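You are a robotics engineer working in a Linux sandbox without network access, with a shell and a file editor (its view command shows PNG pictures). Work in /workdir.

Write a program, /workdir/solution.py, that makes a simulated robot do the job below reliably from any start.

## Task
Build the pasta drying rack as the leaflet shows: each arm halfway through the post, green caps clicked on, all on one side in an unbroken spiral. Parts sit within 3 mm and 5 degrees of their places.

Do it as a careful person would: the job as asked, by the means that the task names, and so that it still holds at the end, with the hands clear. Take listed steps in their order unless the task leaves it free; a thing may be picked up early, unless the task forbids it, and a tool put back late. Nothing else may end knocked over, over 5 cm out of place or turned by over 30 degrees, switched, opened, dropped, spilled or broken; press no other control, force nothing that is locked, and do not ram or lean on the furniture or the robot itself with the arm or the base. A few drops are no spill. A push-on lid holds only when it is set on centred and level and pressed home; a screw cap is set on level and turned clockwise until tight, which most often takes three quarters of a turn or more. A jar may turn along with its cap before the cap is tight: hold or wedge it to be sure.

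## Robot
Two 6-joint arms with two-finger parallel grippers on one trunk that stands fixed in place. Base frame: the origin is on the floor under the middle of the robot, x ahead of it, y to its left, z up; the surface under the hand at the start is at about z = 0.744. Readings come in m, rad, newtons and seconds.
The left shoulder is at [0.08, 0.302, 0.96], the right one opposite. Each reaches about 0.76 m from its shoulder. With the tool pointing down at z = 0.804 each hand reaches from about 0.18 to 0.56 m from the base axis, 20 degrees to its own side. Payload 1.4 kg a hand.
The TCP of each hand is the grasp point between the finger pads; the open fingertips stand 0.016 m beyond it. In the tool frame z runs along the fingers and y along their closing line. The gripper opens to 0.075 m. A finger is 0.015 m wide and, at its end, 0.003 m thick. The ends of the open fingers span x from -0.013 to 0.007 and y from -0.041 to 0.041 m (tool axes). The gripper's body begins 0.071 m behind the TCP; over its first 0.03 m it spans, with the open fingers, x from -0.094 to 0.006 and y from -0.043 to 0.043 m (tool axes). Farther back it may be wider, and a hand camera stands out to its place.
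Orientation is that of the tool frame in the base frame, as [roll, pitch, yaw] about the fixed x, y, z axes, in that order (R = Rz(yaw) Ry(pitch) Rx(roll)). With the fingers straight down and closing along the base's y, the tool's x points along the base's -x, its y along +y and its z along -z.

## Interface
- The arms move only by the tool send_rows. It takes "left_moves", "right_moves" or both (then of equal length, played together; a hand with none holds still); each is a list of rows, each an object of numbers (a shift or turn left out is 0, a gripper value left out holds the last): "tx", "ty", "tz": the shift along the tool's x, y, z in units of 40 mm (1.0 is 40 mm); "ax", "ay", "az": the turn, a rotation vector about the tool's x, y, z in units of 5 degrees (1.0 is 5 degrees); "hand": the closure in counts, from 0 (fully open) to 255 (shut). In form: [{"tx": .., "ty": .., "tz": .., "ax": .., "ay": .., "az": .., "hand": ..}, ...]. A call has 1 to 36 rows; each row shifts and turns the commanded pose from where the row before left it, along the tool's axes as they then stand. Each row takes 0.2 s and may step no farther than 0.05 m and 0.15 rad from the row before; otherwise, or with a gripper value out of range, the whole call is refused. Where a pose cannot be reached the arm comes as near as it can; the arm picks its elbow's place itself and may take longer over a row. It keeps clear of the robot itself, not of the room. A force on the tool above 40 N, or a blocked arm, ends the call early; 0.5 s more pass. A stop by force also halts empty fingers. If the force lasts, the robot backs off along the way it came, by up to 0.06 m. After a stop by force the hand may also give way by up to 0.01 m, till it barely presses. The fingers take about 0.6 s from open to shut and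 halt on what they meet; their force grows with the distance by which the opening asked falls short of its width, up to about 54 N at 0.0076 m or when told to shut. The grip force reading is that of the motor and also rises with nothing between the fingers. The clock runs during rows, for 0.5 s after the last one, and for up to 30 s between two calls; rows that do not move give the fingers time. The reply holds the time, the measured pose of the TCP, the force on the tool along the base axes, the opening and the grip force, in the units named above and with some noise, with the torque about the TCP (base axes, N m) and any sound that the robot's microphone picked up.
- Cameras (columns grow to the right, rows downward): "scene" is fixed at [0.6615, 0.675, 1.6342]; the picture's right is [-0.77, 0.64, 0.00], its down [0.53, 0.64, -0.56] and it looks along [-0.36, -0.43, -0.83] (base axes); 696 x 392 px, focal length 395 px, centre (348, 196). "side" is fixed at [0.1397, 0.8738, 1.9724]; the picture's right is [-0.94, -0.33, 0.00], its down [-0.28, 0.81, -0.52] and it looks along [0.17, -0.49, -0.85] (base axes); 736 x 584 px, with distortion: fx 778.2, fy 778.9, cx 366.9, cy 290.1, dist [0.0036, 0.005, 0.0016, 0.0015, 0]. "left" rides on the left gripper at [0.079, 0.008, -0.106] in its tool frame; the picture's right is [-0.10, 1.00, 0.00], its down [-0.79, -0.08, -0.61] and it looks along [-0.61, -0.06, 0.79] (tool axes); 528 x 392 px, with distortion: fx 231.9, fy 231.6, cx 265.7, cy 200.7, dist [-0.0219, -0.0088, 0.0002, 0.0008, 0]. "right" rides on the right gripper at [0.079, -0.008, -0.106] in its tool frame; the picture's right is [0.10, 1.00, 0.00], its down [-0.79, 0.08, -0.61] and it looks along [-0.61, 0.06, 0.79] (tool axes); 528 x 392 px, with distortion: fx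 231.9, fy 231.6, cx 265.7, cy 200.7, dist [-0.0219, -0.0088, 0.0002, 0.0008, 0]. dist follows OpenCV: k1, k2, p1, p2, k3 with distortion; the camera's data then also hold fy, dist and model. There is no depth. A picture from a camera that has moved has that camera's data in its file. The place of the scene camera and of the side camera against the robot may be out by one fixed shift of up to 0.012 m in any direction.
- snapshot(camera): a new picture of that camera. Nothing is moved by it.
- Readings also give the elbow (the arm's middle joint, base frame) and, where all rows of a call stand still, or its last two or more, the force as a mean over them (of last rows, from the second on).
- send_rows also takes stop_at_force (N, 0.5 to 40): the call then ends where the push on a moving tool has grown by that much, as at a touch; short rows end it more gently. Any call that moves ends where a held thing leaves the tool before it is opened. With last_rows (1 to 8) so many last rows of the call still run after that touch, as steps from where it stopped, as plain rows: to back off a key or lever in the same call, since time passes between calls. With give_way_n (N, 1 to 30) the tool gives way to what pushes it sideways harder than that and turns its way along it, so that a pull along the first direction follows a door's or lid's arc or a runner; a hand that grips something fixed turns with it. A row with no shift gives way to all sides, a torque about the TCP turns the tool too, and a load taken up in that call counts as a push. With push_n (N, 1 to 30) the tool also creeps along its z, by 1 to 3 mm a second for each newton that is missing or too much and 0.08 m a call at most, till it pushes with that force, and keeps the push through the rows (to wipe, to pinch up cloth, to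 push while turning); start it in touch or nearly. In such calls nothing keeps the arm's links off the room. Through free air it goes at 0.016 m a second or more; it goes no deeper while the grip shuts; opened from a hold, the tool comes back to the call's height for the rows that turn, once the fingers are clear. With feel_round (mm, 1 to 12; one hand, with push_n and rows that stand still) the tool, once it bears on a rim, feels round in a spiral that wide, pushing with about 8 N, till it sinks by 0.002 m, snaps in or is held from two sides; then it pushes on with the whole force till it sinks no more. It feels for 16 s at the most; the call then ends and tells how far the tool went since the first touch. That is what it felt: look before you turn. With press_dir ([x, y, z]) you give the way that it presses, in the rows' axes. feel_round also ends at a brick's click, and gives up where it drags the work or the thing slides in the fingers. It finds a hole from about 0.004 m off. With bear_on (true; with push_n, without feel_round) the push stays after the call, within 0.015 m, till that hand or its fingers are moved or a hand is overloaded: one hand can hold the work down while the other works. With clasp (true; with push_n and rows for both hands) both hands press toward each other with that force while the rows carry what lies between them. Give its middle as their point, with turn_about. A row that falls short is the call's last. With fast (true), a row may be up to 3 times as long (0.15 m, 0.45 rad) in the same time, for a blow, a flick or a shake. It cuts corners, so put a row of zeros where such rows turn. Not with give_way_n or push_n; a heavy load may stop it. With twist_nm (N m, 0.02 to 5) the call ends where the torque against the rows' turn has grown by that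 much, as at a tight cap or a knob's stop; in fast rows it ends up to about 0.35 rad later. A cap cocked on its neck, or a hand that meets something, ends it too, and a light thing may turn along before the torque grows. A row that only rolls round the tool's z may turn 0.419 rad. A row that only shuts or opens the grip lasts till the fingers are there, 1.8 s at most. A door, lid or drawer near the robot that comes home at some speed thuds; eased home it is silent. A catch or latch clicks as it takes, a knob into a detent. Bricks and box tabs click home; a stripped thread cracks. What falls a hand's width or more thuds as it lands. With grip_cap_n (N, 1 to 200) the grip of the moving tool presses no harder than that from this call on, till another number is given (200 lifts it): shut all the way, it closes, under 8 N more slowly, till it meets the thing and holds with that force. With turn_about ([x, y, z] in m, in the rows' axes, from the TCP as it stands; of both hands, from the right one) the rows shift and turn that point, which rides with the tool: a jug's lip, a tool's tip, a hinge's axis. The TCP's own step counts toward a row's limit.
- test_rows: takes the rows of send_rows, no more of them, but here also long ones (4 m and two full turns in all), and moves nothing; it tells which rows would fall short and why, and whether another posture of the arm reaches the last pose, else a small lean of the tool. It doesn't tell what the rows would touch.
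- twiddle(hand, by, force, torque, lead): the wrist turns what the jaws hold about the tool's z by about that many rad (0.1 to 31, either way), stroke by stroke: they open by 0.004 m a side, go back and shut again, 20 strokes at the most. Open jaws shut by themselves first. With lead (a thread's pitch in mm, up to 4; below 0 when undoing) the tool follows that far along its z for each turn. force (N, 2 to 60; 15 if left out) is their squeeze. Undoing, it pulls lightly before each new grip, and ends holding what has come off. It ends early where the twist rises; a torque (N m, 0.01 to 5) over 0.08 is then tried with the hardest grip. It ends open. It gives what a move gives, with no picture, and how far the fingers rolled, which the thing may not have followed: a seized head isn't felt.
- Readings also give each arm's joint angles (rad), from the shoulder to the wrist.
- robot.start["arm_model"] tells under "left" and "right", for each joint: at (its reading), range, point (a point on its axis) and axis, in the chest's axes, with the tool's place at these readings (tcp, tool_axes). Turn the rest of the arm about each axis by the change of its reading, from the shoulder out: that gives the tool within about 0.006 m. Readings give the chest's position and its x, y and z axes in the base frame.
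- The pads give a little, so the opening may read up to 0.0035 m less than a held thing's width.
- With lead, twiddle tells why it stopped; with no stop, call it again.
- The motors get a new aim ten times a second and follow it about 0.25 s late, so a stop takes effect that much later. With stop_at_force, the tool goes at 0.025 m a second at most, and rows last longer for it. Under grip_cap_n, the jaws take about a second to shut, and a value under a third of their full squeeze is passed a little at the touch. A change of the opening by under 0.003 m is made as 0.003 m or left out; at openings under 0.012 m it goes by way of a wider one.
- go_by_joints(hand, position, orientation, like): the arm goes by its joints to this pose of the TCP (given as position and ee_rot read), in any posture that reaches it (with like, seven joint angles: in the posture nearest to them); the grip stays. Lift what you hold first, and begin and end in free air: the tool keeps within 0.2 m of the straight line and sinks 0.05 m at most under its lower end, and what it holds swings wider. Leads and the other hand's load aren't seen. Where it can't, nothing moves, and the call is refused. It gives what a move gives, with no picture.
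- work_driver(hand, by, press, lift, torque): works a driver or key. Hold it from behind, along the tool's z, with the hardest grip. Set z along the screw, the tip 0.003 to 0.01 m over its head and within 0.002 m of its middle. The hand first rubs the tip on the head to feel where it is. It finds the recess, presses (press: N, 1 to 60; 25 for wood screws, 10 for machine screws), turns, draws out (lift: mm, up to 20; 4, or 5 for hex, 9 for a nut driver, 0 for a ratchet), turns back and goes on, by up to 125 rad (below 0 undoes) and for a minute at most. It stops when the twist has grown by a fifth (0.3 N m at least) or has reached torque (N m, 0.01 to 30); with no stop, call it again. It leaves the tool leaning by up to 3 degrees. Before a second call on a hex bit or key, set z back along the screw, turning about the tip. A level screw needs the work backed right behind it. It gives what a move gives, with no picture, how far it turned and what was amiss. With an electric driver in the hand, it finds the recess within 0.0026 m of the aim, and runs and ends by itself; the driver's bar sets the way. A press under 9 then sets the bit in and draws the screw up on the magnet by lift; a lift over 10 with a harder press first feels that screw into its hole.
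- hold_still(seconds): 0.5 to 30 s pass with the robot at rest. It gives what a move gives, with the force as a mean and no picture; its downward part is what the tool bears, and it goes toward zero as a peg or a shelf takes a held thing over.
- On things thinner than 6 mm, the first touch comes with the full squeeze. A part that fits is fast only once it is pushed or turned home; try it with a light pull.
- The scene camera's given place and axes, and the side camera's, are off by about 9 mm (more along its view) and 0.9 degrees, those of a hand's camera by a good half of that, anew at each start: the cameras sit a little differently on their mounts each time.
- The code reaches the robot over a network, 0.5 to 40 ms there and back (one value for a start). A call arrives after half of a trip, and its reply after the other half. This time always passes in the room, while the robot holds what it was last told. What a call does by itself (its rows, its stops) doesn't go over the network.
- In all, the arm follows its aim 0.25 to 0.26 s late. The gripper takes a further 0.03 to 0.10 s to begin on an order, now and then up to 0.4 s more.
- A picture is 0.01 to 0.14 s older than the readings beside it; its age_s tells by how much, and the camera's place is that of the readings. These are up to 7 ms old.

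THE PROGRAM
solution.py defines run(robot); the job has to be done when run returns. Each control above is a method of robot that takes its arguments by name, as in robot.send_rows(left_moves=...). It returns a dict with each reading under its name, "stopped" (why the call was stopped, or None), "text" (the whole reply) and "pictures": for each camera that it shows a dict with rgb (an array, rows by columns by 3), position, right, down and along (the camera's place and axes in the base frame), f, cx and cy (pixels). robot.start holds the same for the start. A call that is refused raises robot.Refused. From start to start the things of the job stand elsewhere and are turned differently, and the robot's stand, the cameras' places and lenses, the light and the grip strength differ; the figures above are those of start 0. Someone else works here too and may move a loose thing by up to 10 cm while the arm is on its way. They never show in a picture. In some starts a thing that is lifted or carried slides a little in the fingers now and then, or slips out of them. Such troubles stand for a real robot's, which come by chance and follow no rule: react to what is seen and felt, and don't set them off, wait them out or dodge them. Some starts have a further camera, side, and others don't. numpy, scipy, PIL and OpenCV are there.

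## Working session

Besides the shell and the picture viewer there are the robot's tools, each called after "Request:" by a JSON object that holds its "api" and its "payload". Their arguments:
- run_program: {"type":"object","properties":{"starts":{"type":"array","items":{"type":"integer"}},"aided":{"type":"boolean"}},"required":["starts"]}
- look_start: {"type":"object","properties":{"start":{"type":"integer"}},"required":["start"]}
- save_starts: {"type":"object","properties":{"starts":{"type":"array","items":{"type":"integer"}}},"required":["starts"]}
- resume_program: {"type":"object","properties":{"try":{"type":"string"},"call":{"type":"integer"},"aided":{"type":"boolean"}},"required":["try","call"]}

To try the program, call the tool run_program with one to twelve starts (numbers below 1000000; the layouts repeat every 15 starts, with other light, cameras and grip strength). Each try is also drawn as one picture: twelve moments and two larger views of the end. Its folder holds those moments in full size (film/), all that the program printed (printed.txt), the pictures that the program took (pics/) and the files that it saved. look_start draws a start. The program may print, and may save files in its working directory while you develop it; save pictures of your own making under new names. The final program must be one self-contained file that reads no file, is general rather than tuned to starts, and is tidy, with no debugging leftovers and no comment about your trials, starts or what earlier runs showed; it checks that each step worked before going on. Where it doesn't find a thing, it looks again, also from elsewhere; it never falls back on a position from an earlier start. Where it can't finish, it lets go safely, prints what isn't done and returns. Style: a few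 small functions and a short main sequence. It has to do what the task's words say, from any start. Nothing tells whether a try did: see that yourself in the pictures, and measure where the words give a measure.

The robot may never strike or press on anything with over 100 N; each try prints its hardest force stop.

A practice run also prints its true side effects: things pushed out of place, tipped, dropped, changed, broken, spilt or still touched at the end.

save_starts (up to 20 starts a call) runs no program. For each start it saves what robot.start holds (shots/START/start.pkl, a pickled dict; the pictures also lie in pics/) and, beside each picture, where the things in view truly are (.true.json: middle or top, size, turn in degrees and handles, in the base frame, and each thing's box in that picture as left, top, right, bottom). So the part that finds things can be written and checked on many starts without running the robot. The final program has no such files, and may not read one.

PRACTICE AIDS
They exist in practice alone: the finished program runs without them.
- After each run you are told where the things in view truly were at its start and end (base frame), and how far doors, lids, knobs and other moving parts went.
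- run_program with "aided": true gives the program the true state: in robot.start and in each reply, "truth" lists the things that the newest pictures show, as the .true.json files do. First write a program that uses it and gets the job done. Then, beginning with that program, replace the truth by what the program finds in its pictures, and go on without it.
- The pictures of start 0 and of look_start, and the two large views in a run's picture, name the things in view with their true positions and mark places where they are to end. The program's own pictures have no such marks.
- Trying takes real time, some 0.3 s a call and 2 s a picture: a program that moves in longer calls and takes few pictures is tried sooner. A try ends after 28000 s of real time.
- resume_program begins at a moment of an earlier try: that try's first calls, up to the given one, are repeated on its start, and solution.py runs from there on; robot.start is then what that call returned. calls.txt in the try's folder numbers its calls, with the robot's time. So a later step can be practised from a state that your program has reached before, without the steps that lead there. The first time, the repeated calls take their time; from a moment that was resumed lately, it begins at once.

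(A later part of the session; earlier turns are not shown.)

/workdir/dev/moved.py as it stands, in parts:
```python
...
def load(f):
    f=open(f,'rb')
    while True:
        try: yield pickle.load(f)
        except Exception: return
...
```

```bash
cd /workdir && cat src/c_vision.py
```

```text
# ---------------------------------------------------------------- pictures

GAMMA = 1.5
OPPONENT = np.array([[0.3, 0.6, 0.1], [0.7, 0, -0.7], [-0.7, 1.4, -0.7]]).T
DIRECTIONS = 12


def sample(image, pixels):
    return cv2.remap(image, pixels.astype(np.float32), None, cv2.INTER_LINEAR, borderMode=cv2.BORDER_REPLICATE)


def hues(rgb):
    """Brightness, red against blue, and green against both."""
    r, g, b = np.moveaxis(rgb, 2, 0)
    level = (r + g + b) / 3 + 10
    return level, (r - b) / level, (g - (r + b) / 2) / level


def colour_cast(data):
    """How much too warm a camera's colours are, going by the blue of the table."""
    warmth = hues(cv2.blur(np.asarray(data["rgb"], np.float32), (7, 7)))[1]
    return float(np.clip(np.percentile(warmth, 3) + 0.31, -0.15, 0.1))


class Picture:
    """One camera picture, with its lens and the colour maps that the search for edges uses."""

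    def __init__(self, camera, data, cast=0.0):
        self.camera = camera + " camera"
        axes = Rotation.from_matrix(np.array([data["right"], data["down"], data["along"]]).T)
        self.given_pose = pose(data["position"], axes.as_rotvec())
        self.focal = np.array([data["f"], data.get("fy", data["f"])])
        self.centre = np.array([data["cx"], data["cy"]]) - 0.5
        self.distortion = data.get("dist", np.zeros(5))
        self.rgb = np.asarray(data["rgb"], np.float32)
        self.size = np.array(self.rgb.shape[1::-1])
        self.light = cv2.GaussianBlur((self.rgb / 255) ** GAMMA, (0, 0), 0.7)
        level, warmth, green = hues(cv2.GaussianBlur(self.rgb, (0, 0), 0.8))
        self.material = np.dstack([(warmth - cast - 0.06) / 0.18, (green - 0.045) / 0.1, (140 - level) / 50,
                                   np.minimum(cast - warmth - 0.09, 0.16 - green) / 0.1]).clip(0, 1)

    def project(self, points):
        """Pixels of points given in the camera's axes; those outside its cone land far away."""
        k1, k2, p1, p2, k3 = self.distortion
        x, y = points[:, :2].T / np.maximum(points[:, 2], 1e-4)
        r2 = x * x + y * y
        gain = 1 + r2 * (k1 + r2 * (k2 + r2 * k3))
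        lens = np.c_[x * gain + 2 * p1 * x * y + p2 * (r2 + 2 * x * x),
                     y * gain + p1 * (r2 + 2 * y * y) + 2 * p2 * x * y]
        return np.where((r2 < 2.9)[:, None], lens * self.focal + self.centre, -1e3)

    def holds(self, pixels, border=4):
        return ((pixels > border) & (pixels < self.size - 1 - border)).all(1)

    def edge_distance(self):
        """Quarter pixels to the nearest edge, and to the nearest change of material, by material and direction."""
        colours = cv2.GaussianBlur(self.rgb, (0, 0), 0.9) @ OPPONENT
        dx, dy = (cv2.Sobel(colours, -1, i, 1 - i).astype(np.int16) for i in (1, 0))
        rows, columns = np.nonzero(cv2.Canny(dx, dy, 20, 36, L2gradient=True)[3:-3, 3:-3]) + np.array(3)
        slopes = np.dstack([dx[rows, columns], dy[rows, columns]]).astype(float)
        normals = unit(slopes[np.arange(len(rows)), norm(slopes, axis=2).argmax(1)])
        normals, rows, columns = np.vstack([normals, -normals]), np.tile(rows, 2), np.tile(columns, 2)
        right, down = np.rint(2.2 * normals.T).astype(int)
        inner, outer = self.material[rows - down, columns - right], self.material[rows + down, columns + right]
        maps = np.ones((2, BLUE, DIRECTIONS, *self.size[::-1]), np.uint8)
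        for direction in range(DIRECTIONS):
            facing = np.abs(wrap(heading(normals.T) - direction * 2 * np.pi / DIRECTIONS)) < 27 * DEG
            for change, material in np.ndindex(2, BLUE):
                chosen = facing & (inner[:, material] - change * outer[:, material] > 0.4)
                plane = maps[change, material, direction]
                plane[rows[chosen], columns[chosen]] = 0
                plane[:] = np.minimum(cv2.distanceTransform(plane, cv2.DIST_L2, 3), 63) * 4
        return maps

    def edge_profiles(self, outline, steps):
        """The picture's slope at these steps across each outline point, and how like the thing's border it is."""
        along = outline.normals[:, None, ::-1] * [1.2, -1.2]

        def across(image, shift):
            at = outline.pixels[:, None] + outline.normals[:, None] * (steps + shift)[:, None]
            return sum(sample(image, at + side * along) for side in (-1, 0, 1)) / 3

        outer, inner = across(self.light, 0.75), across(self.light, -0.75)
        slope = norm((outer - inner) @ OPPONENT, axis=2)
        contrast = 255 * norm((outer ** (1 / GAMMA) - inner ** (1 / GAMMA)) @ OPPONENT, axis=2)
        peak = slope >= cv2.dilate(slope, np.ones((1, 5)))
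        peak[:, [0, -1]] = False
        inside, outside = (across(self.material, shift)[np.arange(len(slope)), :, outline.materials]
                           for shift in (-2, 2))
        return slope, peak * inside * (1 - 0.3 * outside) * np.clip((contrast - 3.5) / (contrast + 6), 0, 1)


# ---------------------------------------------------------------- where everything is

def spread(shift, turn):
    """Six standard deviations from a shift in mm and a turn in degrees (one or three of each)."""
    return np.r_[np.ones(3) * shift * MM, np.ones(3) * turn * DEG]


def twists(T):
    """The 6 x 6 matrix that carries (shift, turn) from the axes of T to those of its parent."""
    R, M = T[:3, :3], np.zeros((6, 6))
    x, y, z = T[:3, 3]
    M[:3, :3] = M[3:, 3:] = R
    M[:3, 3:] = np.array([[0, -z, y], [z, 0, -x], [-y, x, 0]]) @ R
    return M


class Frame:
    def __init__(self, index):
        self.slot = slice(6 * index, 6 * index + 6)
        self.parent = self.shape = self.seat = None
        self.reading = self.local = np.eye(4)


class World:
    """A tree of frames (joints, cameras, parts) whose errors one Kalman filter estimates together."""

    SIZE = 6 * 46

    def __init__(self):
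        self.frames, self.known = {}, {}
        self.error, self.covariance = np.zeros(self.SIZE), np.zeros((self.SIZE, self.SIZE))

    def copy(self):
        other = World()
        other.frames = {name: copy.copy(frame) for name, frame in self.frames.items()}
        other.covariance = self.covariance.copy()
        return other

    def become(self, other):
        self.frames, self.covariance, self.known = other.frames, other.covariance, {}

    def put(self, name, parent, local, doubt=np.zeros(6), shape=None):
        """Creates a frame, or places it anew and forgets what was known of it."""
        frame = self.frames.setdefault(name, Frame(len(self.frames)))
        frame.parent, frame.local, frame.shape, frame.seat = parent, local, shape or frame.shape, None
        self.covariance[frame.slot] = self.covariance[:, frame.slot] = 0
        self.loosen(name, doubt)

    def loosen(self, name, doubt, about=None):
        """Allows for an unknown motion of a frame, along and round the axes of the pose about."""
        slot = self.frames[name].slot
        motion = np.diag(doubt) if about is None else twists(inv(self[name]) @ about) * doubt
        self.covariance[slot, slot] += motion @ motion.T
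        self.known = {}

    def attach(self, name, parent):
        """Lets a frame ride on another parent from now on, keeping what is known of its pose."""
        frame, (T, moves), (carrier, carrier_moves) = self.frames[name], self.locate(name), self.locate(parent)
        change = np.eye(self.SIZE)
        change[frame.slot] = twists(inv(T)) @ (moves - carrier_moves)
        self.covariance = change @ self.covariance @ change.T
        frame.parent, frame.local, self.known = parent, inv(carrier) @ T, {}

    def seat(self, name, parent, local, play):
        """Takes in that a part has come to rest on another, within some play of this pose."""
        self.attach(name, parent)
        self.frames[name].seat = parent, local, play
        self.constrain(name, parent, self[parent] @ local, 1.5 * play, self[parent] @ local)

    def unsettle(self, names, amount):
        """Allows for these things having moved by about so many mm, along with all that they jostle."""
        shaken = {carrier for name in names for carrier in self.carriers(name)}
        for name in sorted(shaken.union(self.on("post") if "post" in shaken else [])):
            parent, seat = self.frames[name].parent, self.frames[name].seat
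            if parent in HANDS:
                slid = min(amount, self.frames[name].shape.radius / 4 / MM)
                self.loosen(name, slid * spread((1, 0.1, 1), (0.1, 0.8, 0.1)), about=self[parent] @ pose(PINCH))
            elif seat:
                self.loosen(name, np.minimum(amount * spread(1, 0.4), seat[2]))
                self.seat(name, *seat)
            else:
                self.loosen(name, amount * spread((1, 1, 0), 0.4 * Z), about=pose(self[name][:3, 3]))

    def carriers(self, name):
        """A thing and those that it rests on, down to the table or a hand."""
        return [] if name in (*HANDS, "table") else [name] + self.carriers(self.frames[name].parent)

    def on(self, parent):
        return [name for name in self.parts() if self.frames[name].parent == parent]

    def read(self, name, reading):
        self.frames[name].reading, self.known = reading, {}

    def locate(self, name):
        """A frame's pose, and its twist for a change of each number of the state."""
        if name is None:
            return np.eye(4), np.zeros((6, self.SIZE))
        if name not in self.known:
            frame = self.frames[name]
            T, moves = self.locate(frame.parent)
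            T, moves = T @ frame.reading @ frame.local @ pose(*self.error[frame.slot].reshape(2, 3)), moves.copy()
            moves[:, frame.slot] = twists(T)
            self.known[name] = T, moves
        return self.known[name]

    def __getitem__(self, name):
        return self.locate(name)[0]

    def doubt(self, name):
        return np.sqrt(self.covariance.diagonal()[self.frames[name].slot].clip(0))

    def rides_on(self, name, carrier):
        return name == carrier or name is not None and self.rides_on(self.frames[name].parent, carrier)

    def bodies(self, carrier=None):
        return {name: (frame.shape, self[name]) for name, frame in self.frames.items()
                if frame.shape and self.rides_on(name, carrier)}

    def parts(self, carrier=None):
        return [name for name, (shape, _) in self.bodies(carrier).items() if shape.material in (WOOD, GREEN)]

    def assume(self, error):
        self.error, self.known = error, {}

    def solve(self, jacobian, misfit):
        """State error and covariance after measurements that are scaled to unit noise."""
        used = np.flatnonzero(np.abs(jacobian).sum(0) * self.covariance.diagonal() > 0)
        J, P = jacobian[:, used], self.covariance[:, used]
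        gain = P @ inv(np.eye(len(used)) + J.T @ J @ P[used])
        return gain @ (J.T @ misfit), self.covariance - gain @ (J.T @ J) @ P.T

    def commit(self, error, covariance):
        for frame in self.frames.values():
            frame.local = frame.local @ pose(*error[frame.slot].reshape(2, 3))
        self.covariance = (covariance + covariance.T) / 2
        self.assume(np.zeros(self.SIZE))

    def constrain(self, name, other, wanted, doubt, about):
        """Takes in that a frame has the wanted pose against another, within doubt along the axes of about."""
        (T, moves), other_moves = self.locate(name), self.locate(other)[1]
        jacobian = twists(inv(about)) @ (moves - other_moves)
        self.commit(*self.solve(jacobian / doubt[:, None], offset(about, wanted @ inv(T) @ about) / doubt))

    def hidden(self, eye, points, shapes=None):
        """Which of the points something (of one of these shapes) covers, seen from eye."""
        covered, rays = np.zeros(len(points), bool), unit(points - eye)
        for shape, T in self.bodies().values():
            if shapes and shape not in shapes:
                continue
            towards = apply(T, shape.centre) - eye
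            near = ~covered & (towards @ towards - np.maximum(rays @ towards, 0) ** 2 < shape.radius**2)
            if near.any():
                local = apply(inv(T), np.vstack([eye, points[near]]))
                covered[near] = np.any([s.hides(local[0], local[1:]) for s in shape.solids], axis=0)
        return covered


# ---------------------------------------------------------------- fitting outlines to pictures

class Outline:
    """The visible outline of some things in a picture, and how it moves with the world's state."""

    def __init__(self, world, picture, names):
        camera, camera_moves = world.locate(picture.camera)
        eye, to_camera = camera[:3, 3], inv(camera)
        edges = [self.edges_in_view(world.frames[name].shape, world[name], picture, camera) for name in names]
        owners = np.repeat(np.arange(len(names)), [len(e) for e in edges])
        points, first, second = np.vstack(edges).transpose(1, 0, 2)
        facing = np.sum(first * (eye - points), axis=1, keepdims=True) > 0
        front, back = np.where(facing, first, second), np.where(facing, second, first)
        along = np.cross(front, back)
        out = unit(np.cross(along, points - eye))
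        out *= np.sign(np.sum(out * np.cross(along, front), axis=1, keepdims=True))
        pixels = picture.project(apply(to_camera, points))
        slope = np.stack([picture.project(apply(to_camera, points + 1e-5 * axis)) - pixels
                          for axis in (X, Y, Z)], axis=2) / 1e-5
        normals = unit(np.einsum("nij,nj->ni", slope, along)[:, ::-1] * [1, -1])
        scale = np.einsum("ni,nij,nj->n", normals, slope, out)[:, None]
        lifted = points + (unit(eye - points) + front) * 0.0003
        beside = 2 * out / np.maximum(np.abs(scale), 1)
        beside += front * np.maximum(-np.sum(beside * front, axis=1, keepdims=True), 0)
        materials = np.array([world.frames[name].shape.material for name in names])[owners]
        beyond = eye + 2 * unit(lifted + beside - eye)
        seen = ~world.hidden(eye, np.vstack([lifted, lifted + beside])).reshape(2, -1).any(0)
        seen[materials == BLACK] &= ~world.hidden(eye, beyond[materials == BLACK], FINGERS.values())
        self.owners, self.pixels, self.normals = owners[seen], pixels[seen], (normals * np.sign(scale))[seen]
        self.materials = materials[seen]
        glossy_end = np.sum(front * np.array([world[name][:3, 2] for name in names])[owners], axis=1)[seen] > 0.5
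        wood_behind = world.hidden(eye, beyond[seen], (POST, ARM))
        self.faint = (self.materials == WOOD) & wood_behind | (self.materials == GREEN) & glossy_end
        slope = np.dstack([slope, np.cross(points[:, None], slope)])[seen]
        self.motion = np.vstack([slope[self.owners == i] @ (world.locate(name)[1] - camera_moves)
                                 for i, name in enumerate(names)])
        self.points, self.out, self.scale = points[seen], out[seen], np.abs(scale[seen, 0])  # DEV

    @staticmethod
    def edges_in_view(shape, T, picture, camera):
        edges = shape.outline(apply(inv(T), camera[:3, 3])) @ T[:3, :3].T
        edges[:, 0] += T[:3, 3]
        pixels = picture.project(apply(inv(camera), edges[:, 0]))
        keep = np.unique(np.round(pixels / 4) @ [1, 1000], return_index=True)[1]
        return edges[keep[picture.holds(pixels[keep])]]


def search(world, picture, outline, breadth):
    """Moves the estimate to where the outline lies best on edges, by narrowing random trials."""
    random, weights = np.random.default_rng(0), np.bincount(outline.owners)[outline.owners] ** -0.5
    rows = random.choice(len(weights), min(len(weights), 250), replace=False, p=weights / weights.sum())
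    motion = outline.motion[rows].reshape(-1, world.SIZE)
    used = np.flatnonzero(np.abs(motion).sum(0) * world.covariance.diagonal() > 0)
    values, vectors = np.linalg.eigh(world.covariance[np.ix_(used, used)])
    root = world.covariance[:, used] @ vectors[:, values > 1e-12] / np.sqrt(values[values > 1e-12])
    values, modes = np.linalg.eigh((motion @ root).T @ (motion @ root) / len(rows))
    reach = np.percentile(norm(motion @ root, axis=1), 90) * breadth
    if reach < 0.7 or values.max() <= 0.04:
        return
    basis, sizes = root @ modes[:, values > 0.04], np.sqrt(values[values > 0.04])
    effect = (motion @ basis).T
    here = np.linalg.lstsq(effect.T, motion @ world.error, rcond=None)[0]
    directions = np.rint(heading(outline.normals[rows].T) * DIRECTIONS / 2 / np.pi).astype(int) % DIRECTIONS
    trials = random.normal(size=(2000, len(sizes))) * breadth
    for blur in np.geomspace(max(reach / 2.5, 1.6), 1.1, 8):
        pixels = outline.pixels[rows] + (trials @ effect).reshape(len(trials), -1, 2)
        x, y = np.clip(np.rint(pixels), 0, picture.size - 1).astype(int).transpose(2, 0, 1)
        nearness = np.exp(-0.5 * (np.arange(256) / 4 / blur) ** 2)
        edge, border = nearness[picture.edge_distance[:, outline.materials[rows], directions, y, x]].mean(2)
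        best = trials[np.argsort(0.002 * np.sum((trials + here) ** 2, axis=1) - 0.6 * edge - 0.4 * border)[:25]]
        step = np.minimum(1.2 * blur / sizes / np.sqrt(len(sizes)), 0.6)
        trials = np.vstack([best, np.repeat(best, 16, axis=0) + random.normal(size=(400, len(sizes))) * step])
    world.assume(world.error + basis @ best[0])


def refine(world, picture, outline):
    """One Gauss-Newton step toward the nearest edges; gives the covariance and each point's miss."""
    steps = np.arange(-4, 4.1, 0.5)
    slope, strength = picture.edge_profiles(outline, steps)
    rows, best = np.arange(len(strength)), np.argmax(strength * np.exp(-steps**2 / 12), axis=1)
    before, at, after = (slope[rows, np.clip(best + i, 0, len(steps) - 1)] for i in (-1, 0, 1))
    miss = steps[best] + 0.25 * (after - before) / np.maximum(2 * at - before - after, 1e-4)
    miss = np.where(strength[rows, best] > 0.06, miss, 9)
    jacobian = np.einsum("ni,nij->nj", outline.normals, outline.motion)
    misfit = miss + jacobian @ world.error
    shared_bias = np.c_[0.3 * (outline.owners[:, None] == np.unique(outline.owners)), 0.15 * outline.normals]
    for tolerance in (4.0, 2.5, 1.8):
        weight = np.clip(1 - (miss / tolerance) ** 2, 0, 1) * strength[rows, best] / 0.7
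        ways, sizes, _ = np.linalg.svd(shared_bias * weight[:, None], full_matrices=False)
        system = np.c_[jacobian, misfit] * weight[:, None]
        system -= ways * (1 - 1 / np.hypot(1, sizes)) @ (ways.T @ system)
        error, covariance = world.solve(system[:, :-1], system[:, -1])
        miss = misfit - jacobian @ error
    world.assume(error)
    return covariance, miss


def fit(world, picture, names, needed=0.5, breadths=(1.2, 0.25)):
    """Fits things to a picture. Gives, for those in view, the share of the outline that lies on edges.

    Only things that reach the needed share change the estimate."""
    trial = world.copy()
    for breadth in (*breadths, None, None):
        outline = Outline(trial, picture, names)
        if len(outline.pixels) < 6:
            return {}
        if breadth:
            search(trial, picture, outline, breadth)
        else:
            covariance, miss = refine(trial, picture, outline)
    hits = np.abs(miss) < 1.2
    weights, points = np.where(outline.faint & ~hits, 0.25, 1), {name: outline.owners == i for i, name in enumerate(names)}
    shares = {name: np.average(hits[own], weights=weights[own]) for name, own in points.items() if own.sum() >= 6}
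    good = [name for name in shares if shares[name] >= needed]
    TRACE(trial, picture, names, outline, miss, shares)  # DEV
    if len(good) == len(shares) > 0:
        world.commit(trial.error, covariance)
    elif sum(points[name].sum() for name in good) > 0.35 * len(miss):
        shares.update(fit(world, picture, good, needed, breadths))
    else:
        shares = {name: min(share, 0.9 * needed) for name, share in shares.items()}
    return shares


def fit_nearby(world, picture, name):
    """Seeks a thing near its expected place: alone, and together with all that it is joined to."""
    for amount, sought in itertools.product((3, 9), (world.parts(world.carriers(name)[-1]), [name])):
        trial = world.copy()
        trial.unsettle([name], amount)
        if fit(trial, picture, sought, needed=0.6).get(name, 0) >= 0.6:
            world.become(trial)
            return True
    return False
def TRACE(*args): pass  # DEV
```

```bash
cd /workdir && cat src/e_find.py src/f_plan.py dev/harness.py dev/mock.py
```

```text
# ---------------------------------------------------------------- finding things on the table

CELL = 0.005
GRID = np.dstack(np.meshgrid(np.arange(0, 1, CELL), np.arange(-0.8, 0.85, CELL), indexing="ij"))
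NOWHERE = pose([-50, 0, 0])


def distance_to(mask):
    return cv2.distanceTransform(np.uint8(~mask), cv2.DIST_L2, 5) * CELL


def grown(mask, metres):
    return distance_to(mask) <= metres


def cells(points):
    index = np.rint((points[..., :2] - GRID[0, 0]) / CELL).astype(int)
    return tuple(np.clip(index, 0, np.array(GRID.shape[:2]) - 1).T)


def footprint(bodies, corner=GRID[0, 0], size=GRID.shape[:2]):
    """The cells that these bodies cover, seen from above."""
    mask = np.zeros(size, np.uint8)
    for shape, T in bodies:
        for solid in shape.solids:
            points = (apply(T, solid.corners)[:, :2] - corner)[:, ::-1] / CELL
            cv2.fillConvexPoly(mask, cv2.convexHull(np.int32(np.rint(points * 8))), 1, shift=3)
    return mask > 0


def hull(mask):
    return cv2.fillConvexPoly(np.uint8(mask), cv2.convexHull(cv2.findNonZero(np.uint8(mask))), 1) > 0 if mask.any() else mask


def from_above(world, picture, height):
    """The picture's materials laid onto a level plane over the table, and the cells that it shows."""
    points = np.c_[GRID.reshape(-1, 2), np.full(GRID.size // 2, world["table"][2, 3] + height)]
    camera = world[picture.camera]
    pixels = picture.project(apply(inv(camera), points))
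    seen = picture.holds(pixels) & (unit(camera[:3, 3] - points)[:, 2] > 0.5)
    seen[seen] = ~world.hidden(camera[:3, 3], points[seen])
    seen = seen.reshape(GRID.shape[:2])
    return sample(picture.material, pixels.reshape(GRID.shape)) * seen[..., None], seen


def likely_spots(view, bodies, material, turns):
    """The places where the footprint of these bodies shows in its material, with bare table round it."""
    materials, seen = view
    materials = materials * grown(hull(~grown(materials[..., BLUE] < 0.7, 0.011)), 0.03)[..., None]
    half = int(max(norm(apply(T, shape.points)[:, :2], axis=1).max() for shape, T in bodies) / CELL) + 9
    scores = []
    for turn in turns:
        inner = footprint([(shape, pose(turn=turn * Z) @ T) for shape, T in bodies], -half * CELL, (2 * half + 1,) * 2)
        band = grown(inner, 0.036) & ~grown(inner, 0.016)
        filled, bare = (cv2.filter2D(materials[..., kind] + np.float32(unseen) * ~seen, -1, mask / mask.sum(),
                                     borderType=cv2.BORDER_CONSTANT)
                        for kind, unseen, mask in ((material, 0.3, inner), (BLUE, 0.4, band)))
        scores.append((filled + 0.6 * bare) * (filled > 0.6) * (bare > 0.3))
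    turn, score, spots = np.argmax(scores, axis=0), np.max(scores, axis=0), []
    while score.max() > 0 and len(spots) < 2:
        cell = np.unravel_index(score.argmax(), score.shape)
        spots.append(pose([*GRID[cell], 0], turns[turn[cell]] * Z))
        score[norm(GRID - GRID[cell], axis=2) < 0.04] = 0
    return spots


def find(world, picture, name, stances, turns):
    """Looks all over a picture for a thing that rests on the table in one of these stances."""
    cleared = world.copy()
    cleared.put(name, "table", NOWHERE @ stances[0])
    bodies, parts = [(shape, inv(cleared["table"] @ NOWHERE) @ T) for shape, T in cleared.bodies(name).values()], world.parts(name)
    view = from_above(cleared, picture, np.mean([apply(T, shape.centre)[2] for shape, T in bodies]))
    best, best_share, taken = None, 0.7, footprint(cleared.bodies("table").values())
    for spot, stance in itertools.product(likely_spots(view, bodies, world.frames[parts[0]].shape.material, turns), stances):
        trial = cleared.copy()
        trial.put(name, "table", spot @ stance)
        trial.loosen(name, spread((12, 12, 0), 4 * Z), about=spot)
        shares = fit(trial, picture, parts)
        share = np.mean([shares.get(part, 0) * min(1, 1.25 * in_view(trial, picture, part)) for part in parts])
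        LOG('   find', name, spot[:2, 3], round(share, 2))  # DEV
        if share > best_share and taken[footprint(trial.bodies(name).values())].mean() < 0.25:
            best, best_share = trial, share
    if best:
        settled = world.copy()
        settled.put(name, "table", best.frames[name].local)
        settled.loosen(name, spread((100, 100, 0), 30 * Z * (len(turns) > 1)), about=pose(best[name][:3, 3]))
        as_seen = settled[picture.camera] @ inv(best[picture.camera]) @ best[name]
        settled.constrain(name, picture.camera, as_seen, spread(8, 4), as_seen)
        if max(fit(settled, picture, parts, breadths=(0.5, 0.2)).values(), default=0) > 0.6:
            world.become(settled)
            return True
    return False


def in_view(world, picture, name):
    """The share of a thing's outline that lies in the picture and is not covered by other things."""
    camera, others = world[picture.camera], world.copy()
    others.put(name, None, NOWHERE)
    points = apply(world[name], world.frames[name].shape.outline(apply(inv(world[name]), camera[:3, 3]))[::4, 0])
    return np.mean(picture.holds(picture.project(apply(inv(camera), points))) & ~others.hidden(camera[:3, 3], points))


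class Terrain:
    """Where the table is bare, and how high unknown things may stand where it is not."""

    def __init__(self):
        self.bare = np.zeros(GRID.shape[:2], bool)
        self.inland = self.height = np.zeros(GRID.shape[:2])

    def add(self, world, picture):
        blue = from_above(world, picture, 0)[0][..., BLUE] > 0.5
        self.bare |= grown(~grown(~blue, 0.006), 0.006)
        self.bare |= grown(footprint(world.bodies("table").values()), 0.015)
        _, patches, stats, _ = cv2.connectedComponentsWithStats(np.uint8(self.bare))
        table = hull(patches == 1 + stats[1:, cv2.CC_STAT_AREA].argmax())
        self.inland = distance_to(~table)
        depth = distance_to(self.bare | ~np.maximum.accumulate(table, axis=0))
        self.height = cv2.dilate(np.clip(3 * (depth - 0.011), 0, 0.27), np.ones((7, 7)))
# ---------------------------------------------------------------- keeping clear

LEVERS = np.array([0.55, 0.55, 0.45, 0.3, 0.25, 0.2])
ROOMY = 0.04


def leeway(q):
    """The angle that the tightest joint has left; it counts for less where it hardly moves the tool."""
    left = np.minimum(q - JOINT_MIN, JOINT_MAX - q)
    left[2] *= min(1, 0.25 + 0.6 * abs(q[2] - JOINT_MIN[2]))
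    left[[3, 5]] *= min(1, 2.5 * np.cos(q[4]) ** 2 + 0.3)
    return left.min()


def span(a, b):
    """Roughly how far hand and load travel between two sets of joint angles."""
    return norm((a - b) * LEVERS, axis=-1)


class Group:
    """Bodies that are tested for their distance from others together."""

    def __init__(self, bodies):
        self.bodies = [(shape, inv(T), apply(T, shape.centre)) for shape, T in bodies]
        self.points = [apply(T, shape.points) for shape, T in bodies]
        self.centres = np.array([centre for _, _, centre in self.bodies]).reshape(-1, 3)
        self.radii = np.array([shape.radius for shape, _ in bodies])

    def gap(self, other, limit):
        near = norm(self.centres[:, None] - other.centres, axis=2) < self.radii[:, None] + other.radii + limit
        for first, second, pairs in ((self, other, near), (other, self, near.T)):
            for i in np.flatnonzero(pairs.any(1)):
                shape, to_body, _ = first.bodies[i]
                points = apply(to_body, np.vstack(list(itertools.compress(second.points, pairs[i]))))
                limit = min(solid.distance(points, limit) for solid in shape.solids)
        return limit


class Space:
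    """The room that one arm has, with what it holds, among everything else."""

    def __init__(self, limb, terrain, width=None, without=(), world=None, reserved=()):
        world = (world or limb.world).copy()
        open_fingers(world, limb.hand, limb.width if width is None else width)
        bodies = {name: body for name, body in world.bodies().items() if name not in without}
        riders = [name for name in bodies if world.rides_on(name, limb.hand)]
        own, scene = world.bodies(limb.hand + " foot"), list(world.bodies("table")) + world.parts()
        self.limb, self.ground = limb, terrain.height + world["table"][2, 3]
        self.riders = [(bodies[name][0], inv(world[limb.hand]) @ bodies[name][1]) for name in riders]
        self.things = Group([body for name, body in bodies.items() if name in scene and name not in own])
        self.robot = Group([body for name, body in bodies.items() if name not in scene and name not in own] + list(reserved))

    def swept(self, *poses):
        """The bodies of hand and forearm at these tool poses."""
        chains = [self.limb.poses(self.limb.angles(T)) for T in poses]
        return [body for *links, tool in chains
                for body in [(shape, tool @ T) for shape, T in self.riders] + list(zip(LINKS, links))[2:4]]

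    def clearance(self, q):
        """The least distance between the arm at these joint angles and anything else."""
        if leeway(q) < 0:
            return leeway(q) - ROOMY
        *links, tool = self.limb.poses(q)
        hand, links = [(shape, tool @ T) for shape, T in self.riders], list(zip(LINKS, links))
        arm = Group(hand + links[2:4])
        points = np.vstack(arm.points)
        gap = arm.gap(self.things, (points[:, 2] - self.ground[cells(points)]).min(initial=ROOMY))
        gap = arm.gap(self.robot, gap + 0.015) - 0.015
        return Group(hand).gap(Group(links[:2]), gap + 0.015) - 0.015

    def merit(self, *poses):
        """How well the arm can take these tool poses; above 0 if it can without touching anything."""
        angles = [self.limb.angles(T) for T in poses]
        slack = 0.15 * min(map(leeway, angles))
        return slack - ROOMY if slack < 0 else min(slack, *map(self.clearance, angles))

    def route(self, goal):
        """Joint angles to pass on a clear way to the goal, found by growing trees from both ends."""
        ends = np.array([self.limb.q, goal])
        least = np.array([self.clearance(q) for q in ends]) - 0.002
        if least[1] < -0.002:
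            raise NoWay(f"the {self.limb.hand} arm has no room where it is to go")

        def reach(a, b):
            share, last = 0.0, a
            while True:
                q = a + (b - a) * share
                gap = self.clearance(q)
                if gap < min(0.02, *(least + 0.06 * span(q, ends))):
                    return last
                if share == 1:
                    return b
                share, last = min(1, share + max(0.8 * gap, 0.006) / max(span(a, b), 1e-6)), q

        trees, random = [[[ends[0]]], [[ends[1]]]], np.random.default_rng(0)
        for tree, end in zip(trees, ends):
            T = self.limb.poses(end)[-1]
            tree += [[end, reach(end, self.limb.angles(out))] for out in (backed(T), raised(T), raised(backed(T)))]
        for turn in range(600):
            target = ends[1] if turn == 0 else np.clip(random.normal(ends[turn % 2], 0.5), JOINT_MIN, JOINT_MAX)
            for tree in trees[::-1 if turn % 2 else 1]:
                branch = min(tree, key=lambda path: span(path[-1], target))
                target = reach(branch[-1], target)
                tree.append(branch + [target])
            if trees[0][-1][-1] is trees[1][-1][-1]:
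                return shortened(trees[0][-1] + trees[1][-1][::-1], reach)
        raise Setback(f"the {self.limb.hand} arm finds no clear way")


def shortened(path, reach):
    """Cuts the corners of a path wherever the way is clear."""
    for _ in range(2):
        rest = [a + (b - a) * share for a, b in zip(path, path[1:]) for share in (0.33, 0.67, 1) if span(a, b) > 0]
        path = path[:1]
        while rest:
            far = next(i for i in reversed(range(len(rest))) if i == 0 or reach(path[-1], rest[i]) is rest[i])
            path, rest = path + [rest[far]], rest[far + 1:]
        path.reverse()
    return path
"""dev logging for real runs: out.txt, shots.pkl (pictures+world before fit), ck_*.pkl checkpoints; cfg.py chooses steps/resume"""
import pickle,sys,os,time,traceback,numpy as np,cv2,copy,runpy
def install(G):
    G=G['run'].__globals__; globals().update({k:v for k,v in G.items() if k[:2]!='__'})
    G['run']=lambda robot:run_dev(G,robot)
def short(n): return ''.join(w[0] if not w[-1].isdigit() else w for w in n.split())
def wstate(w): return {n:(f.parent,f.reading,f.local,f.seat) for n,f in w.frames.items()},w.covariance.copy()
def wload(w,st):
    for n,v in st[0].items(): f=w.frames[n]; f.parent,f.reading,f.local=v[:3]; f.seat=v[3] if len(v)>3 else None
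    w.covariance=np.array(st[1],float); w.known={}
class Spy:
    def __init__(s,robot): s.r=robot; s.start=robot.start; s.n=0; s.truth=robot.start.get('truth'); s.Refused=robot.Refused; s.t=0
    def __getattr__(s,name):
        def call(**kw):
            r=getattr(s.r,name)(**kw); s.n+=1; s.truth=r.get('truth') or s.truth; s.t=r.get('time_s',s.t)
            if name!='snapshot' and hasattr(s,'rig'): pickle.dump(dict(n=s.n,name=name,kw=kw,r={k:v for k,v in r.items() if k!='pictures'},aim={h:l.aim for h,l in s.rig.limbs.items()}),s.calls); s.calls.flush()
            if name=='snapshot': s.pic=r['pictures'][kw['camera']]; return r
            h=kw.get('hand') or ('left' if 'left_moves' in kw else 'right'); rows=kw.get(h+'_moves',[])
            ex=[l for l in r['text'].split('\n') if l and not l.startswith(('left_','right_','time_s','chest','left joints','right joints'))]
            print(f"    #{s.n} t{s.t:.0f} {name[:4]} {h[0]} n{len(rows)}",*[k for k in kw if k[-5:]!='moves' and name=='send_rows'],np.array(r[h+'_position'])*1e3,'F',r[h+'_ft_force'],'w',r[h+'_grip_width'],*(['!!',ex] if ex else []),*(['STOP',r['stopped']] if r['stopped'] else []))
            return r
        return call
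def errors(w,th,names):
    out=[]
    for n in names:
        T=[t for t in th or [] if t['name'].endswith(n.split()[0])]
        if not T: continue
        c=apply(w[n],w.frames[n].shape.centre); t=min(T,key=lambda t:norm(c-t['centre']))
        if norm(c-t['centre'])<.04 or n in('base','post'): out.append(f"{short(n)}{np.round((c-t['centre'])/MM).astype(int).tolist()}".replace(' ','')+(f"y{t['yaw']:.0f}t{t['tilt']:.0f}" if n in('base','post') else ''))
    return ' '.join(out)
def run_dev(G,robot):
    np.set_printoptions(precision=1,suppress=True,linewidth=200)
    cfg=runpy.run_path('/workdir/dev/cfg.py'); out=sys.stdout; sys.stdout=open('out.txt','w',buffering=1)
    spy=Spy(robot); S=int(os.getcwd().split('start')[-1].split('_')[0]); first=0; cur=[0]; t0=time.time()
    if cfg.get('RESUME'):
        d=os.path.dirname(cfg['RESUME']); st=pickle.load(open(cfg['RESUME'],'rb')); spy.start=pickle.load(open(d+'/start.pkl','rb'))
    pickle.dump(dict(spy.start),open('start.pkl','wb'))
    rig=spy.rig=Rig(spy); spy.calls=open('calls.pkl','wb'); shots=open('shots.pkl','wb'); G['LOG']=print
    if cfg.get('RESUME'):
        wload(rig.world,st['world']); rig.__dict__.update(st['rig']); rig.terrain.__dict__.update(st['terrain']); first=st['step']; spy.n=st['n']
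        for h in HANDS: rig.limbs[h].__dict__.update(st[h])
    def checkpoint(rig,tag):
        st=dict(world=wstate(rig.world),rig={k:v for k,v in rig.__dict__.items() if k not in('robot','world','terrain','limbs')},terrain=rig.terrain.__dict__,step=cur[0],n=spy.n)
        for h in HANDS: st[h]={k:v for k,v in rig.limbs[h].__dict__.items() if k!='world'}
        st['rig']['reply']=dict(rig.reply); pickle.dump(st,open(f'ck_{spy.n}_{tag}.pkl','wb'))
    G['CHECKPOINT']=checkpoint; pic0=Rig.picture; fit0=G['fit']; depth=[0]
    def picture(self,camera):
        p=pic0(self,camera); a,b=wstate(self.world); pickle.dump(dict(n=spy.n,cam=camera,pic=spy.pic,world=(a,b.astype(np.float32)),truth=spy.truth),shots); shots.flush(); return p
    def fit(w,p,names,*a,**k):
        depth[0]+=1
        try: sh=fit0(w,p,names,*a,**k)
        finally: depth[0]-=1
        if w is rig.world and not depth[0]:
            key=[n for n in sh if w.frames[n].parent in HANDS or n in('base','post')]; sh0=sh; sh={n:v for n,v in sh.items() if n in key or v<.5 or w.rides_on(n,'base')}
            print(f'   see#{spy.n}',p.camera[:5],' '.join(f'{short(n)}:{v*100:.0f}' for n,v in sh.items()),'|',errors(w,spy.truth,key)); sh=sh0
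        return sh
    Rig.picture=picture; G['fit']=fit
    try:
        if 'experiment' in cfg: cfg['experiment'](G,rig,spy,S); return
        for i,(step,*args) in list(enumerate(STEPS))[first:cfg.get('LAST')]:
            cur[0]=i; print(f'STEP {i} {step.__name__} {args} call {spy.n} t {spy.t:.0f} real {time.time()-t0:.0f}'); checkpoint(rig,f'step{i}')
            persist(rig,step,*args)
        cur[0]+=1; checkpoint(rig,'end'); print('END',file=out)
    except Exception as e:
        traceback.print_exc(file=sys.stdout); print('FAILED step',cur[0],repr(e)[:150],file=out)
"""kinematics-only dry run of the planning on saved starts: python3 mock.py "[starts]" [v]"""
from cal import *
import cal,types,traceback,harness,os
from lay import truth
sol.TRACE=lambda *a:0
class Fake:
    Refused=RuntimeError
    def __init__(s,st):
        s.start=st; s.aim={h:tool_reading(st,h) for h in HANDS}; s.q={h:joints(FOOT[h],s.aim[h]) for h in HANDS}; s.w=dict.fromkeys(HANDS,.075); s.t=0; s.n=0
    def reply(s,text=''):
        r=dict(stopped=None,text=text,time_s=s.t); s.n+=1
        for h in HANDS:
            T=link_poses(FOOT[h],s.q[h])[-1]; r[h+'_position']=T[:3,3]; r[h+'_ee_rot']=Rotation.from_matrix(T[:3,:3]).as_euler('xyz'); r[h+'_grip_width']=s.w[h]; r[h+'_joint angles']=s.q[h]; r[h+'_ft_force']=[0,0,0]
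        return r
    def go_by_joints(s,hand,position,orientation,**k): s.aim[hand]=link_poses(FOOT[hand],s.q[hand])[-1]; return s.reply()
    def hold_still(s,seconds): s.t+=seconds; return s.reply()
    def send_rows(s,**kw):
        for h in HANDS:
            for r in kw.get(h+'_moves',[]):
                v=np.array([r.get(k,0) for k in('tx','ty','tz','ax','ay','az')])*np.repeat([.04,5*DEG],3); assert norm(v[:3])<.05 and norm(v[3:])<.15,v
                s.aim[h]=s.aim[h]@pose(v[:3],v[3:]); a=joints(FOOT[h],s.aim[h]); s.q[h]=np.clip(s.q[h],a-STICTION,a+STICTION); s.t+=.2
                if 'hand' in r: s.w[h]=.075*(1-r['hand']/255)
        s.t+=.5; return s.reply('snap' if len(kw)==2 else '')
def make(s):
    st=pickle.load(open(f'/workdir/shots/{s}/start.pkl','rb')); rig=Rig(Fake(st)); w=rig.world; f=f'/workdir/tmp/mock{s}.pkl'
    if not os.path.exists(f):
        for c in ["scene","side","left","right"]*2: study(rig,Picture(c,st['pictures'][c],rig.casts[c]),AS_LAID_OUT)
        for t in truth(s):
            if t['name']=='drying rack post' and missing(w,['post']): w.put('post','table',pose([*t['centre'][:2],0],(t['yaw']+90)*DEG*Z)@lying_post(33,[90])[0])
        for c,t in zip(CAPS,[t for t in truth(s) if t['name']=='arm end cap']): w.put(c,'table',pose([*t['centre'][:2],.011]))
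        rig.terrain.add(w,Picture('scene',st['pictures']['scene'],rig.casts['scene']))
        pickle.dump((harness.wstate(w),rig.terrain.__dict__),open(f,'wb'))
    a,rig.terrain.__dict__=pickle.load(open(f,'rb')); harness.wload(w,a)
    if w['arm 0'][0,2]<0: w.put('arm rest','table',w.frames['arm rest'].local@pose(turn=np.pi*Z)); print('flipped',end=' ')
    rig.terrain.bare|=grown(footprint(w.bodies('table').values()),.045); rig.terrain.add(w,Picture('scene',st['pictures']['scene'],rig.casts['scene']))
    return rig
def check(rig,camera,names,moved=1,if_in_view=0):
    if not names or if_in_view: return
    rig.robot.t+=.5; w=rig.world; o=Outline(w,Picture(camera,rig.robot.start['pictures'][camera]),names); w.covariance*=.3
    bad=[n for i,n in enumerate(names) if (o.owners==i).sum()<6]
    if bad: raise Setback(f'unseen {bad} by {camera}')
grip0=Rig.grip
def grip(rig,hand,width):
    grip0(rig,hand,width or (.038 if rig.limbs[hand].width>.06 else .02)); rig.limbs[hand].shut=width==0; return rig.limbs[hand].width
def feel(rig,hand,camera,target,entry,tip,depth,force):
    w=rig.world; rig.check(camera,[rig.held(hand),target]); rig.glide(hand,tool_for(w,hand,rig.held(hand),w[target]@entry@pose(.008*Z)@inv(tip)))
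def patch():
    Rig.check=check; Rig.grip=grip; sol.feel_in=feel; Limb.strain=lambda *a:0; Rig.picture=lambda *a:0; sol.TRIES=1
    keep={}
    def mr(rig,cap,d):
        keep.update({c:rig.world.frames[c].local for c in awkward_caps(rig)}); keep[cap]=pose(d)@keep[cap]
    def sv(rig,*a,**k):
        park(rig,*HANDS)
        while keep: c,T=keep.popitem(); rig.world.put(c,'table',T)
    sol.survey=sv; sol.MOCK_RAKE=mr
if __name__=='__main__':
  patch(); fit0=sol.fit
  for s in eval(sys.argv[1]):
    sol.fit=fit0; sol.LOG=lambda *a:0; t=time.time(); rig=make(s); L=[]; sol.fit=lambda *a,**k:0
    sol.LOG=lambda *a:L.append(a) if a[0].strip() not in('settle','find','centre','centre end','thread','swing','squeeze','post miss','slide') else 0
    try:
        for i,(step,*args) in enumerate(sol.STEPS): L.append(('STEP',i,round(rig.robot.t),round(time.time()-t))); step(rig,*args)
        res='OK'
    except Setback as e: res=f'step {i} {e} @'+'>'.join(f.name for f in traceback.extract_tb(e.__traceback__)[1:] if f.name not in('persist','best_of','<lambda>'))
    if len(sys.argv)>2: print(' '.join(('\n' if a[0]=='STEP' else '')+' '.join(map(str,a)) for a in L))
    print(s,res,'t',round(rig.robot.t),'n',rig.robot.n,'cpu',round(time.time()-t),*[np.hstack(a[1:]).astype(int) for a in L if a[0]=='spot'],[a[1:] for a in L if a[0]=='ARM'][:1],[a[1] for a in L if a[0]=='turn' and abs(a[1])>5],*[a for a in L if a[0]=='rake'],'over',sum('hand over' in str(a) for a in L)//3,'moved',sum('put down' in str(a) for a in L),'low',[(a[1],a[2][0]) for a in L if 'best' in a[0] and a[2][0]<7],flush=True)
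```

```bash
cd /workdir && cat dev/e dev/ed.py dev/all.sh dev/log.sh; grep -h -B1 "squeeze" runs/022_start16/out.txt | head -24; cd dev; python3 t27.py "[28]" 6 2>&1 | tail -3
```

```text
#!/bin/bash
# edit script from stdin (kept in tmp/edit.py), then build
[ "$1" = again ] || { echo "import sys; sys.path.insert(0,'/workdir/dev')"; echo "from ed import *"; cat; } > /workdir/tmp/edit.py
rm -rf /workdir/tmp/src_bak; cp -r /workdir/src /workdir/tmp/src_bak
python3 /workdir/tmp/edit.py 2>&1 | tail -4 | cut -c1-300; [ ${PIPESTATUS[0]} = 0 ] || { cp /workdir/tmp/src_bak/* /workdir/src/; exit 1; }
python3 /workdir/dev/build.py && python3 -m py_compile /workdir/solution.py
import glob
def _p(p): return glob.glob(f'/workdir/src/{p}_*.py')[0] if len(p)==1 else p
def sub(p,a,b,n=1):
    p=_p(p); s=open(p).read(); assert a in s,(p,a); open(p,'w').write(s.replace(a,b) if n==0 else s.replace(a,b,n))
def cut(p,a,b,new):
    p=_p(p); s=open(p).read(); i=s.index(a); j=s.index(b,i) if b else len(s); open(p,'w').write(s[:i]+new+s[j:])
#!/bin/bash
cd /workdir/dev; export OPENBLAS_NUM_THREADS=1
timeout 570 python3 mock.py "${1:-[0,30,1,31,2,32,3,18,4,19,5,35,80,6,21]}" > ../tmp/o1 2>&1 &
timeout 570 python3 mock.py "${2:-[81,7,8,9,10,25,40,11,12,13,28,118,14,29]}" > ../tmp/o2 2>&1; wait; cat ../tmp/o1 ../tmp/o2 | cut -c1-260
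#!/bin/bash
# log.sh RUN FROMSTEP [all]
f=/workdir/runs/$1/out.txt
if [ "$3" = all ]; then sed -n "/STEP $2 /,\$p" $f | grep -v '^  File\|^    [a-z]\|\^\^' | cut -c1-230
else sed -n "/STEP $2 /,\$p" $f | grep -v '^  File\|^    [a-z]\|\^\^\|settle' | awk '!/^    #/ || /!!|STOP/' | cut -c1-230; fi
    #209 t261 send l n3 [445.4  75.7 959.1] F [-1.5, 8.6, -0.4] w 0.0189
  squeeze 6 [  1.6   1.8 130.9] [-1.5, 8.6, -0.4] [1.9, -7.2, -0.1]
    #210 t262 send l n3 [445.4  74.  959.1] F [-4.6, 12.9, 0.0] w 0.0189
  squeeze 12 [  4.3   2.2 127.6] [-4.6, 12.9, 0.0] [-4.2, -11.5, -3.7]
    #211 t264 send l n3 [444.7  72.9 958.9] F [-3.9, 16.9, -0.1] w 0.0189 !! ['heard: snap']
  squeeze 18 [  7.8   3.4 123.8] [-3.9, 16.9, -0.1] [10.5, -17.6, 0.6]
--
    #264 t322 send l n3 [511.4  77.  924. ] F [7.9, 8.1, -1.2] w 0.0189
  squeeze 6 [  1.6  -0.3 127.8] [7.9, 8.1, -1.2] [1.5, -6.4, 0.6]
    #265 t324 send l n3 [510.2  75.6 924.2] F [-2.7, 7.1, 0.0] w 0.0189
  squeeze 12 [  3.9  -0.2 124.6] [-2.7, 7.1, 0.0] [-2.6, -9.9, -1.0]
    #266 t325 send l n3 [509.7  73.5 924.3] F [11.2, 13.3, -2.0] w 0.0189 !! ['heard: snap']
  squeeze 18 [  6.   -0.3 120.2] [11.2, 13.3, -2.0] [-8.4, -15.8, -1.9]
--
    #335 t415 send l n3 [482.   81.2 905.9] F [-1.9, 6.9, 0.1] w 0.0189
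  squeeze 6 [  0.6  -0.9 126.2] [-1.9, 6.9, 0.1] [-4.3, -6.7, -0.5]
    #336 t417 send l n3 [481.7  79.5 906.1] F [1.9, 10.5, -0.1] w 0.0189
  squeeze 12 [  2.6  -2.5 122.6] [1.9, 10.5, -0.1] [6.2, -9.6, 0.8]
    #337 t418 send l n3 [482.4  77.5 905.8] F [-0.3, 16.0, 1.9] w 0.0189 !! ['heard: snap']
  squeeze 18 [  3.   -3.6 118.4] [-0.3, 16.0, 1.9] [1.5, -17.2, 1.0]
--
    #555 t711 send l n3 [ 426.9   71.9 1032.1] F [-5.2, 6.2, 0.7] w 0.0189
  squeeze 6 [  1.8   1.4 127.7] [-5.2, 6.2, 0.7] [0.9, -6.6, -0.3]
    #556 t712 send l n3 [ 426.4   71.1 1031.1] F [-5.2, 11.9, -0.8] w 0.0189
 [ 0.11   0.516  0.715 -0.979  0.65  -1.646]] [ 0.038 -0.013] [('t', 40, ('PALM', 'BASE', 0)), ('t', 40, ('PALM', 'BASE', 0)), ('g', -11, '')]
[]
{('J', 3): (10, 0), ('g', ''): (3, 10), ('t', ('f2', 'POST', 1)): (2, 21)}
```

View /workdir/tmp/a.png

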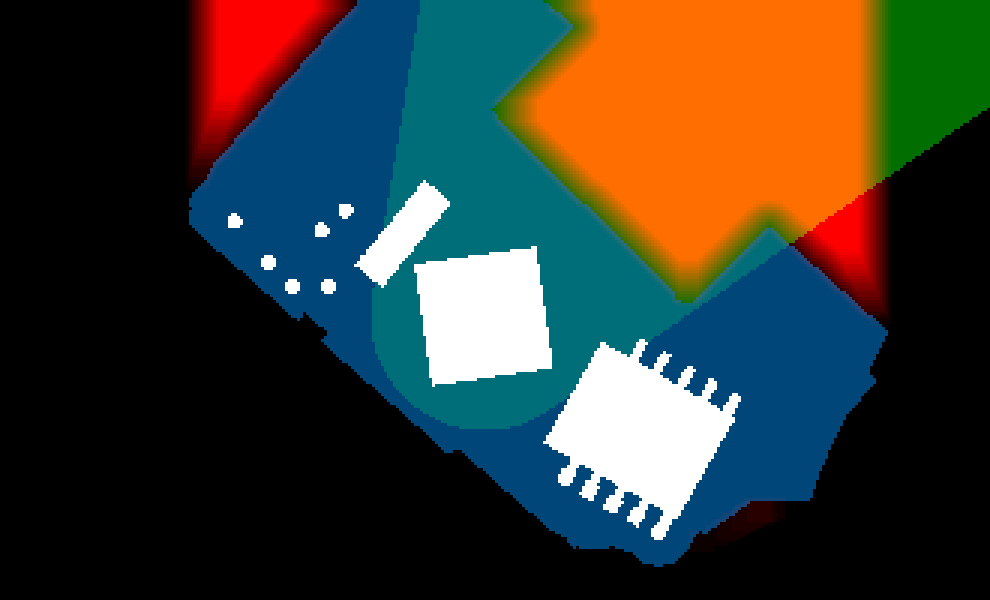

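```bash
cd /workdir && ls shots/28 shots/28/pics runs/022_start28/film | head -40; python3 - <<'E'
import json,glob
for s in (28,43,118,0):
  for f in glob.glob(f'/workdir/shots/{s}/pics/*scene*.true.json'):
    d=json.load(open(f))
    d=d if isinstance(d,list) else d.get('things',d)
    for t in d:
        if 'leaf' in t['name'] or 'base' in t['name']: print(s,{k:t[k] for k in t if k in('name','centre','size','yaw','tilt','top')})
E
grep -n "best\|ARM\|spot" runs/022_start28/out.txt | tail -22 | tr '\n' ';'
```

```text
runs/022_start28/film:
00_0s.png
01_17s.png
02_41s.png
03_66s.png
04_90s.png
05_121s.png
06_165s.png
07_215s.png
08_250s.png
09_322s.png
10_391s.png
11_444s.png

shots/28:
pics
start.pkl

shots/28/pics:
000_left.json
000_left.png
000_left.true.json
000_right.json
000_right.png
000_right.true.json
000_scene.json
000_scene.png
000_scene.true.json
000_side.json
000_side.png
000_side.true.json
28 {'name': 'drying rack base', 'centre': [0.472, 0.044, 0.765], 'size': [0.2, 0.2, 0.036], 'yaw': 9.0, 'tilt': 0}
43 {'name': 'drying rack base', 'centre': [0.472, 0.044, 0.764], 'size': [0.2, 0.2, 0.036], 'yaw': 9.0, 'tilt': 0}
43 {'name': 'drying rack leaflet', 'centre': [0.728, -0.156, 0.878], 'size': [0.42, 0.193, 0.265], 'yaw': -134.0, 'tilt': 0}
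118 {'name': 'drying rack base', 'centre': [0.429, -0.028, 0.748], 'size': [0.2, 0.2, 0.036], 'yaw': 54.0, 'tilt': 0}
0 {'name': 'drying rack base', 'centre': [0.411, 0.176, 0.762], 'size': [0.2, 0.2, 0.036], 'yaw': -17.0, 'tilt': 0}
306:  best hand over arm 0 (60, 6);307:  best hand over arm 0 (20, -4);309:  best hand over arm 0 (16, -4);321:  best thread arm 0 (30, 4);330:ARM 0 114;331:  best hand over arm 0 (60, 6);332:  best hand over arm 0 (20, -4);335:  best hand over arm 0 (16, -4);347:  best take back the arm (20, 7);348:  best hand over arm 0 (60, 6);349:  best hand over arm 0 (20, -4);351:  best hand over arm 0 (16, -4);363:  best thread arm 0 (30, 4);372:ARM 0 114;373:  best hand over arm 0 (60, 6);374:  best hand over arm 0 (20, -4);377:  best hand over arm 0 (16, -4);393:  best take back the arm (20, 7);394:  best hand over arm 0 (60, 6);395:  best hand over arm 0 (20, -4);398:  best hand over arm 0 (16, -4);410:  best thread arm 0 (30, 4);
```

View /workdir/runs/022_start28/film/11_444s.png

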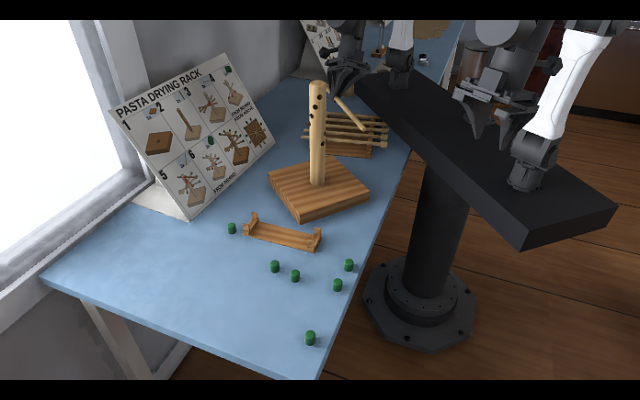

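```bash
cd /workdir && grep -n "best\|ARM\|spot\|rake\|STEP" runs/022_start28/out.txt | head -42 | cut -d: -f2- | tr '\n' ';'
```

```text
STEP 0 look_around [] call 0 t 0 real 0;spot [470.  40.] 21 206;STEP 1 gather_caps [] call 22 t 28 real 44;  best move cap 1 (15, 2);  best put down cap 1 (7, 0);  best move cap 1 (15, 0);  best put down cap 1 (7, 1);STEP 2 mount_post [] call 62 t 83 real 112;  best take the post (12, 4);  best hand over post (60, 6);  best hand over post (20, -4);  best hand over post (9, -1);  best seat the post (30, 3);STEP 3 slide_rack [] call 107 t 155 real 209;STEP 4 mount_first_arm [] call 107 t 155 real 209;ARM 0 112;  best take an arm (16, 15);  best hand over arm 0 (60, 6);  best hand over arm 0 (20, -4);  best hand over arm 0 (16, -4);  best rake in cap 3 (8, 3);rake -65 100 [764. 172.] [-55.  25.];  best move cap 5 (15, 3);  best rake in cap 3 (8, 13);rake -70 100 [764. 100.] [-49.  35.];  best move cap 3 (15, 4);  best take back the arm (20, 7);  best hand over arm 0 (60, 6);  best hand over arm 0 (20, -4);  best hand over arm 0 (16, -4);  best move cap 3 (15, 4);  best put down cap 3 (7, 2);  best hand over arm 0 (60, 6);  best hand over arm 0 (20, -4);  best hand over arm 0 (16, -4);  best take back the arm (20, 7);  best hand over arm 0 (60, 6);  best hand over arm 0 (20, -4);  best hand over arm 0 (16, -4);  best thread arm 0 (30, 4);ARM 0 114;  best hand over arm 0 (60, 6);
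```

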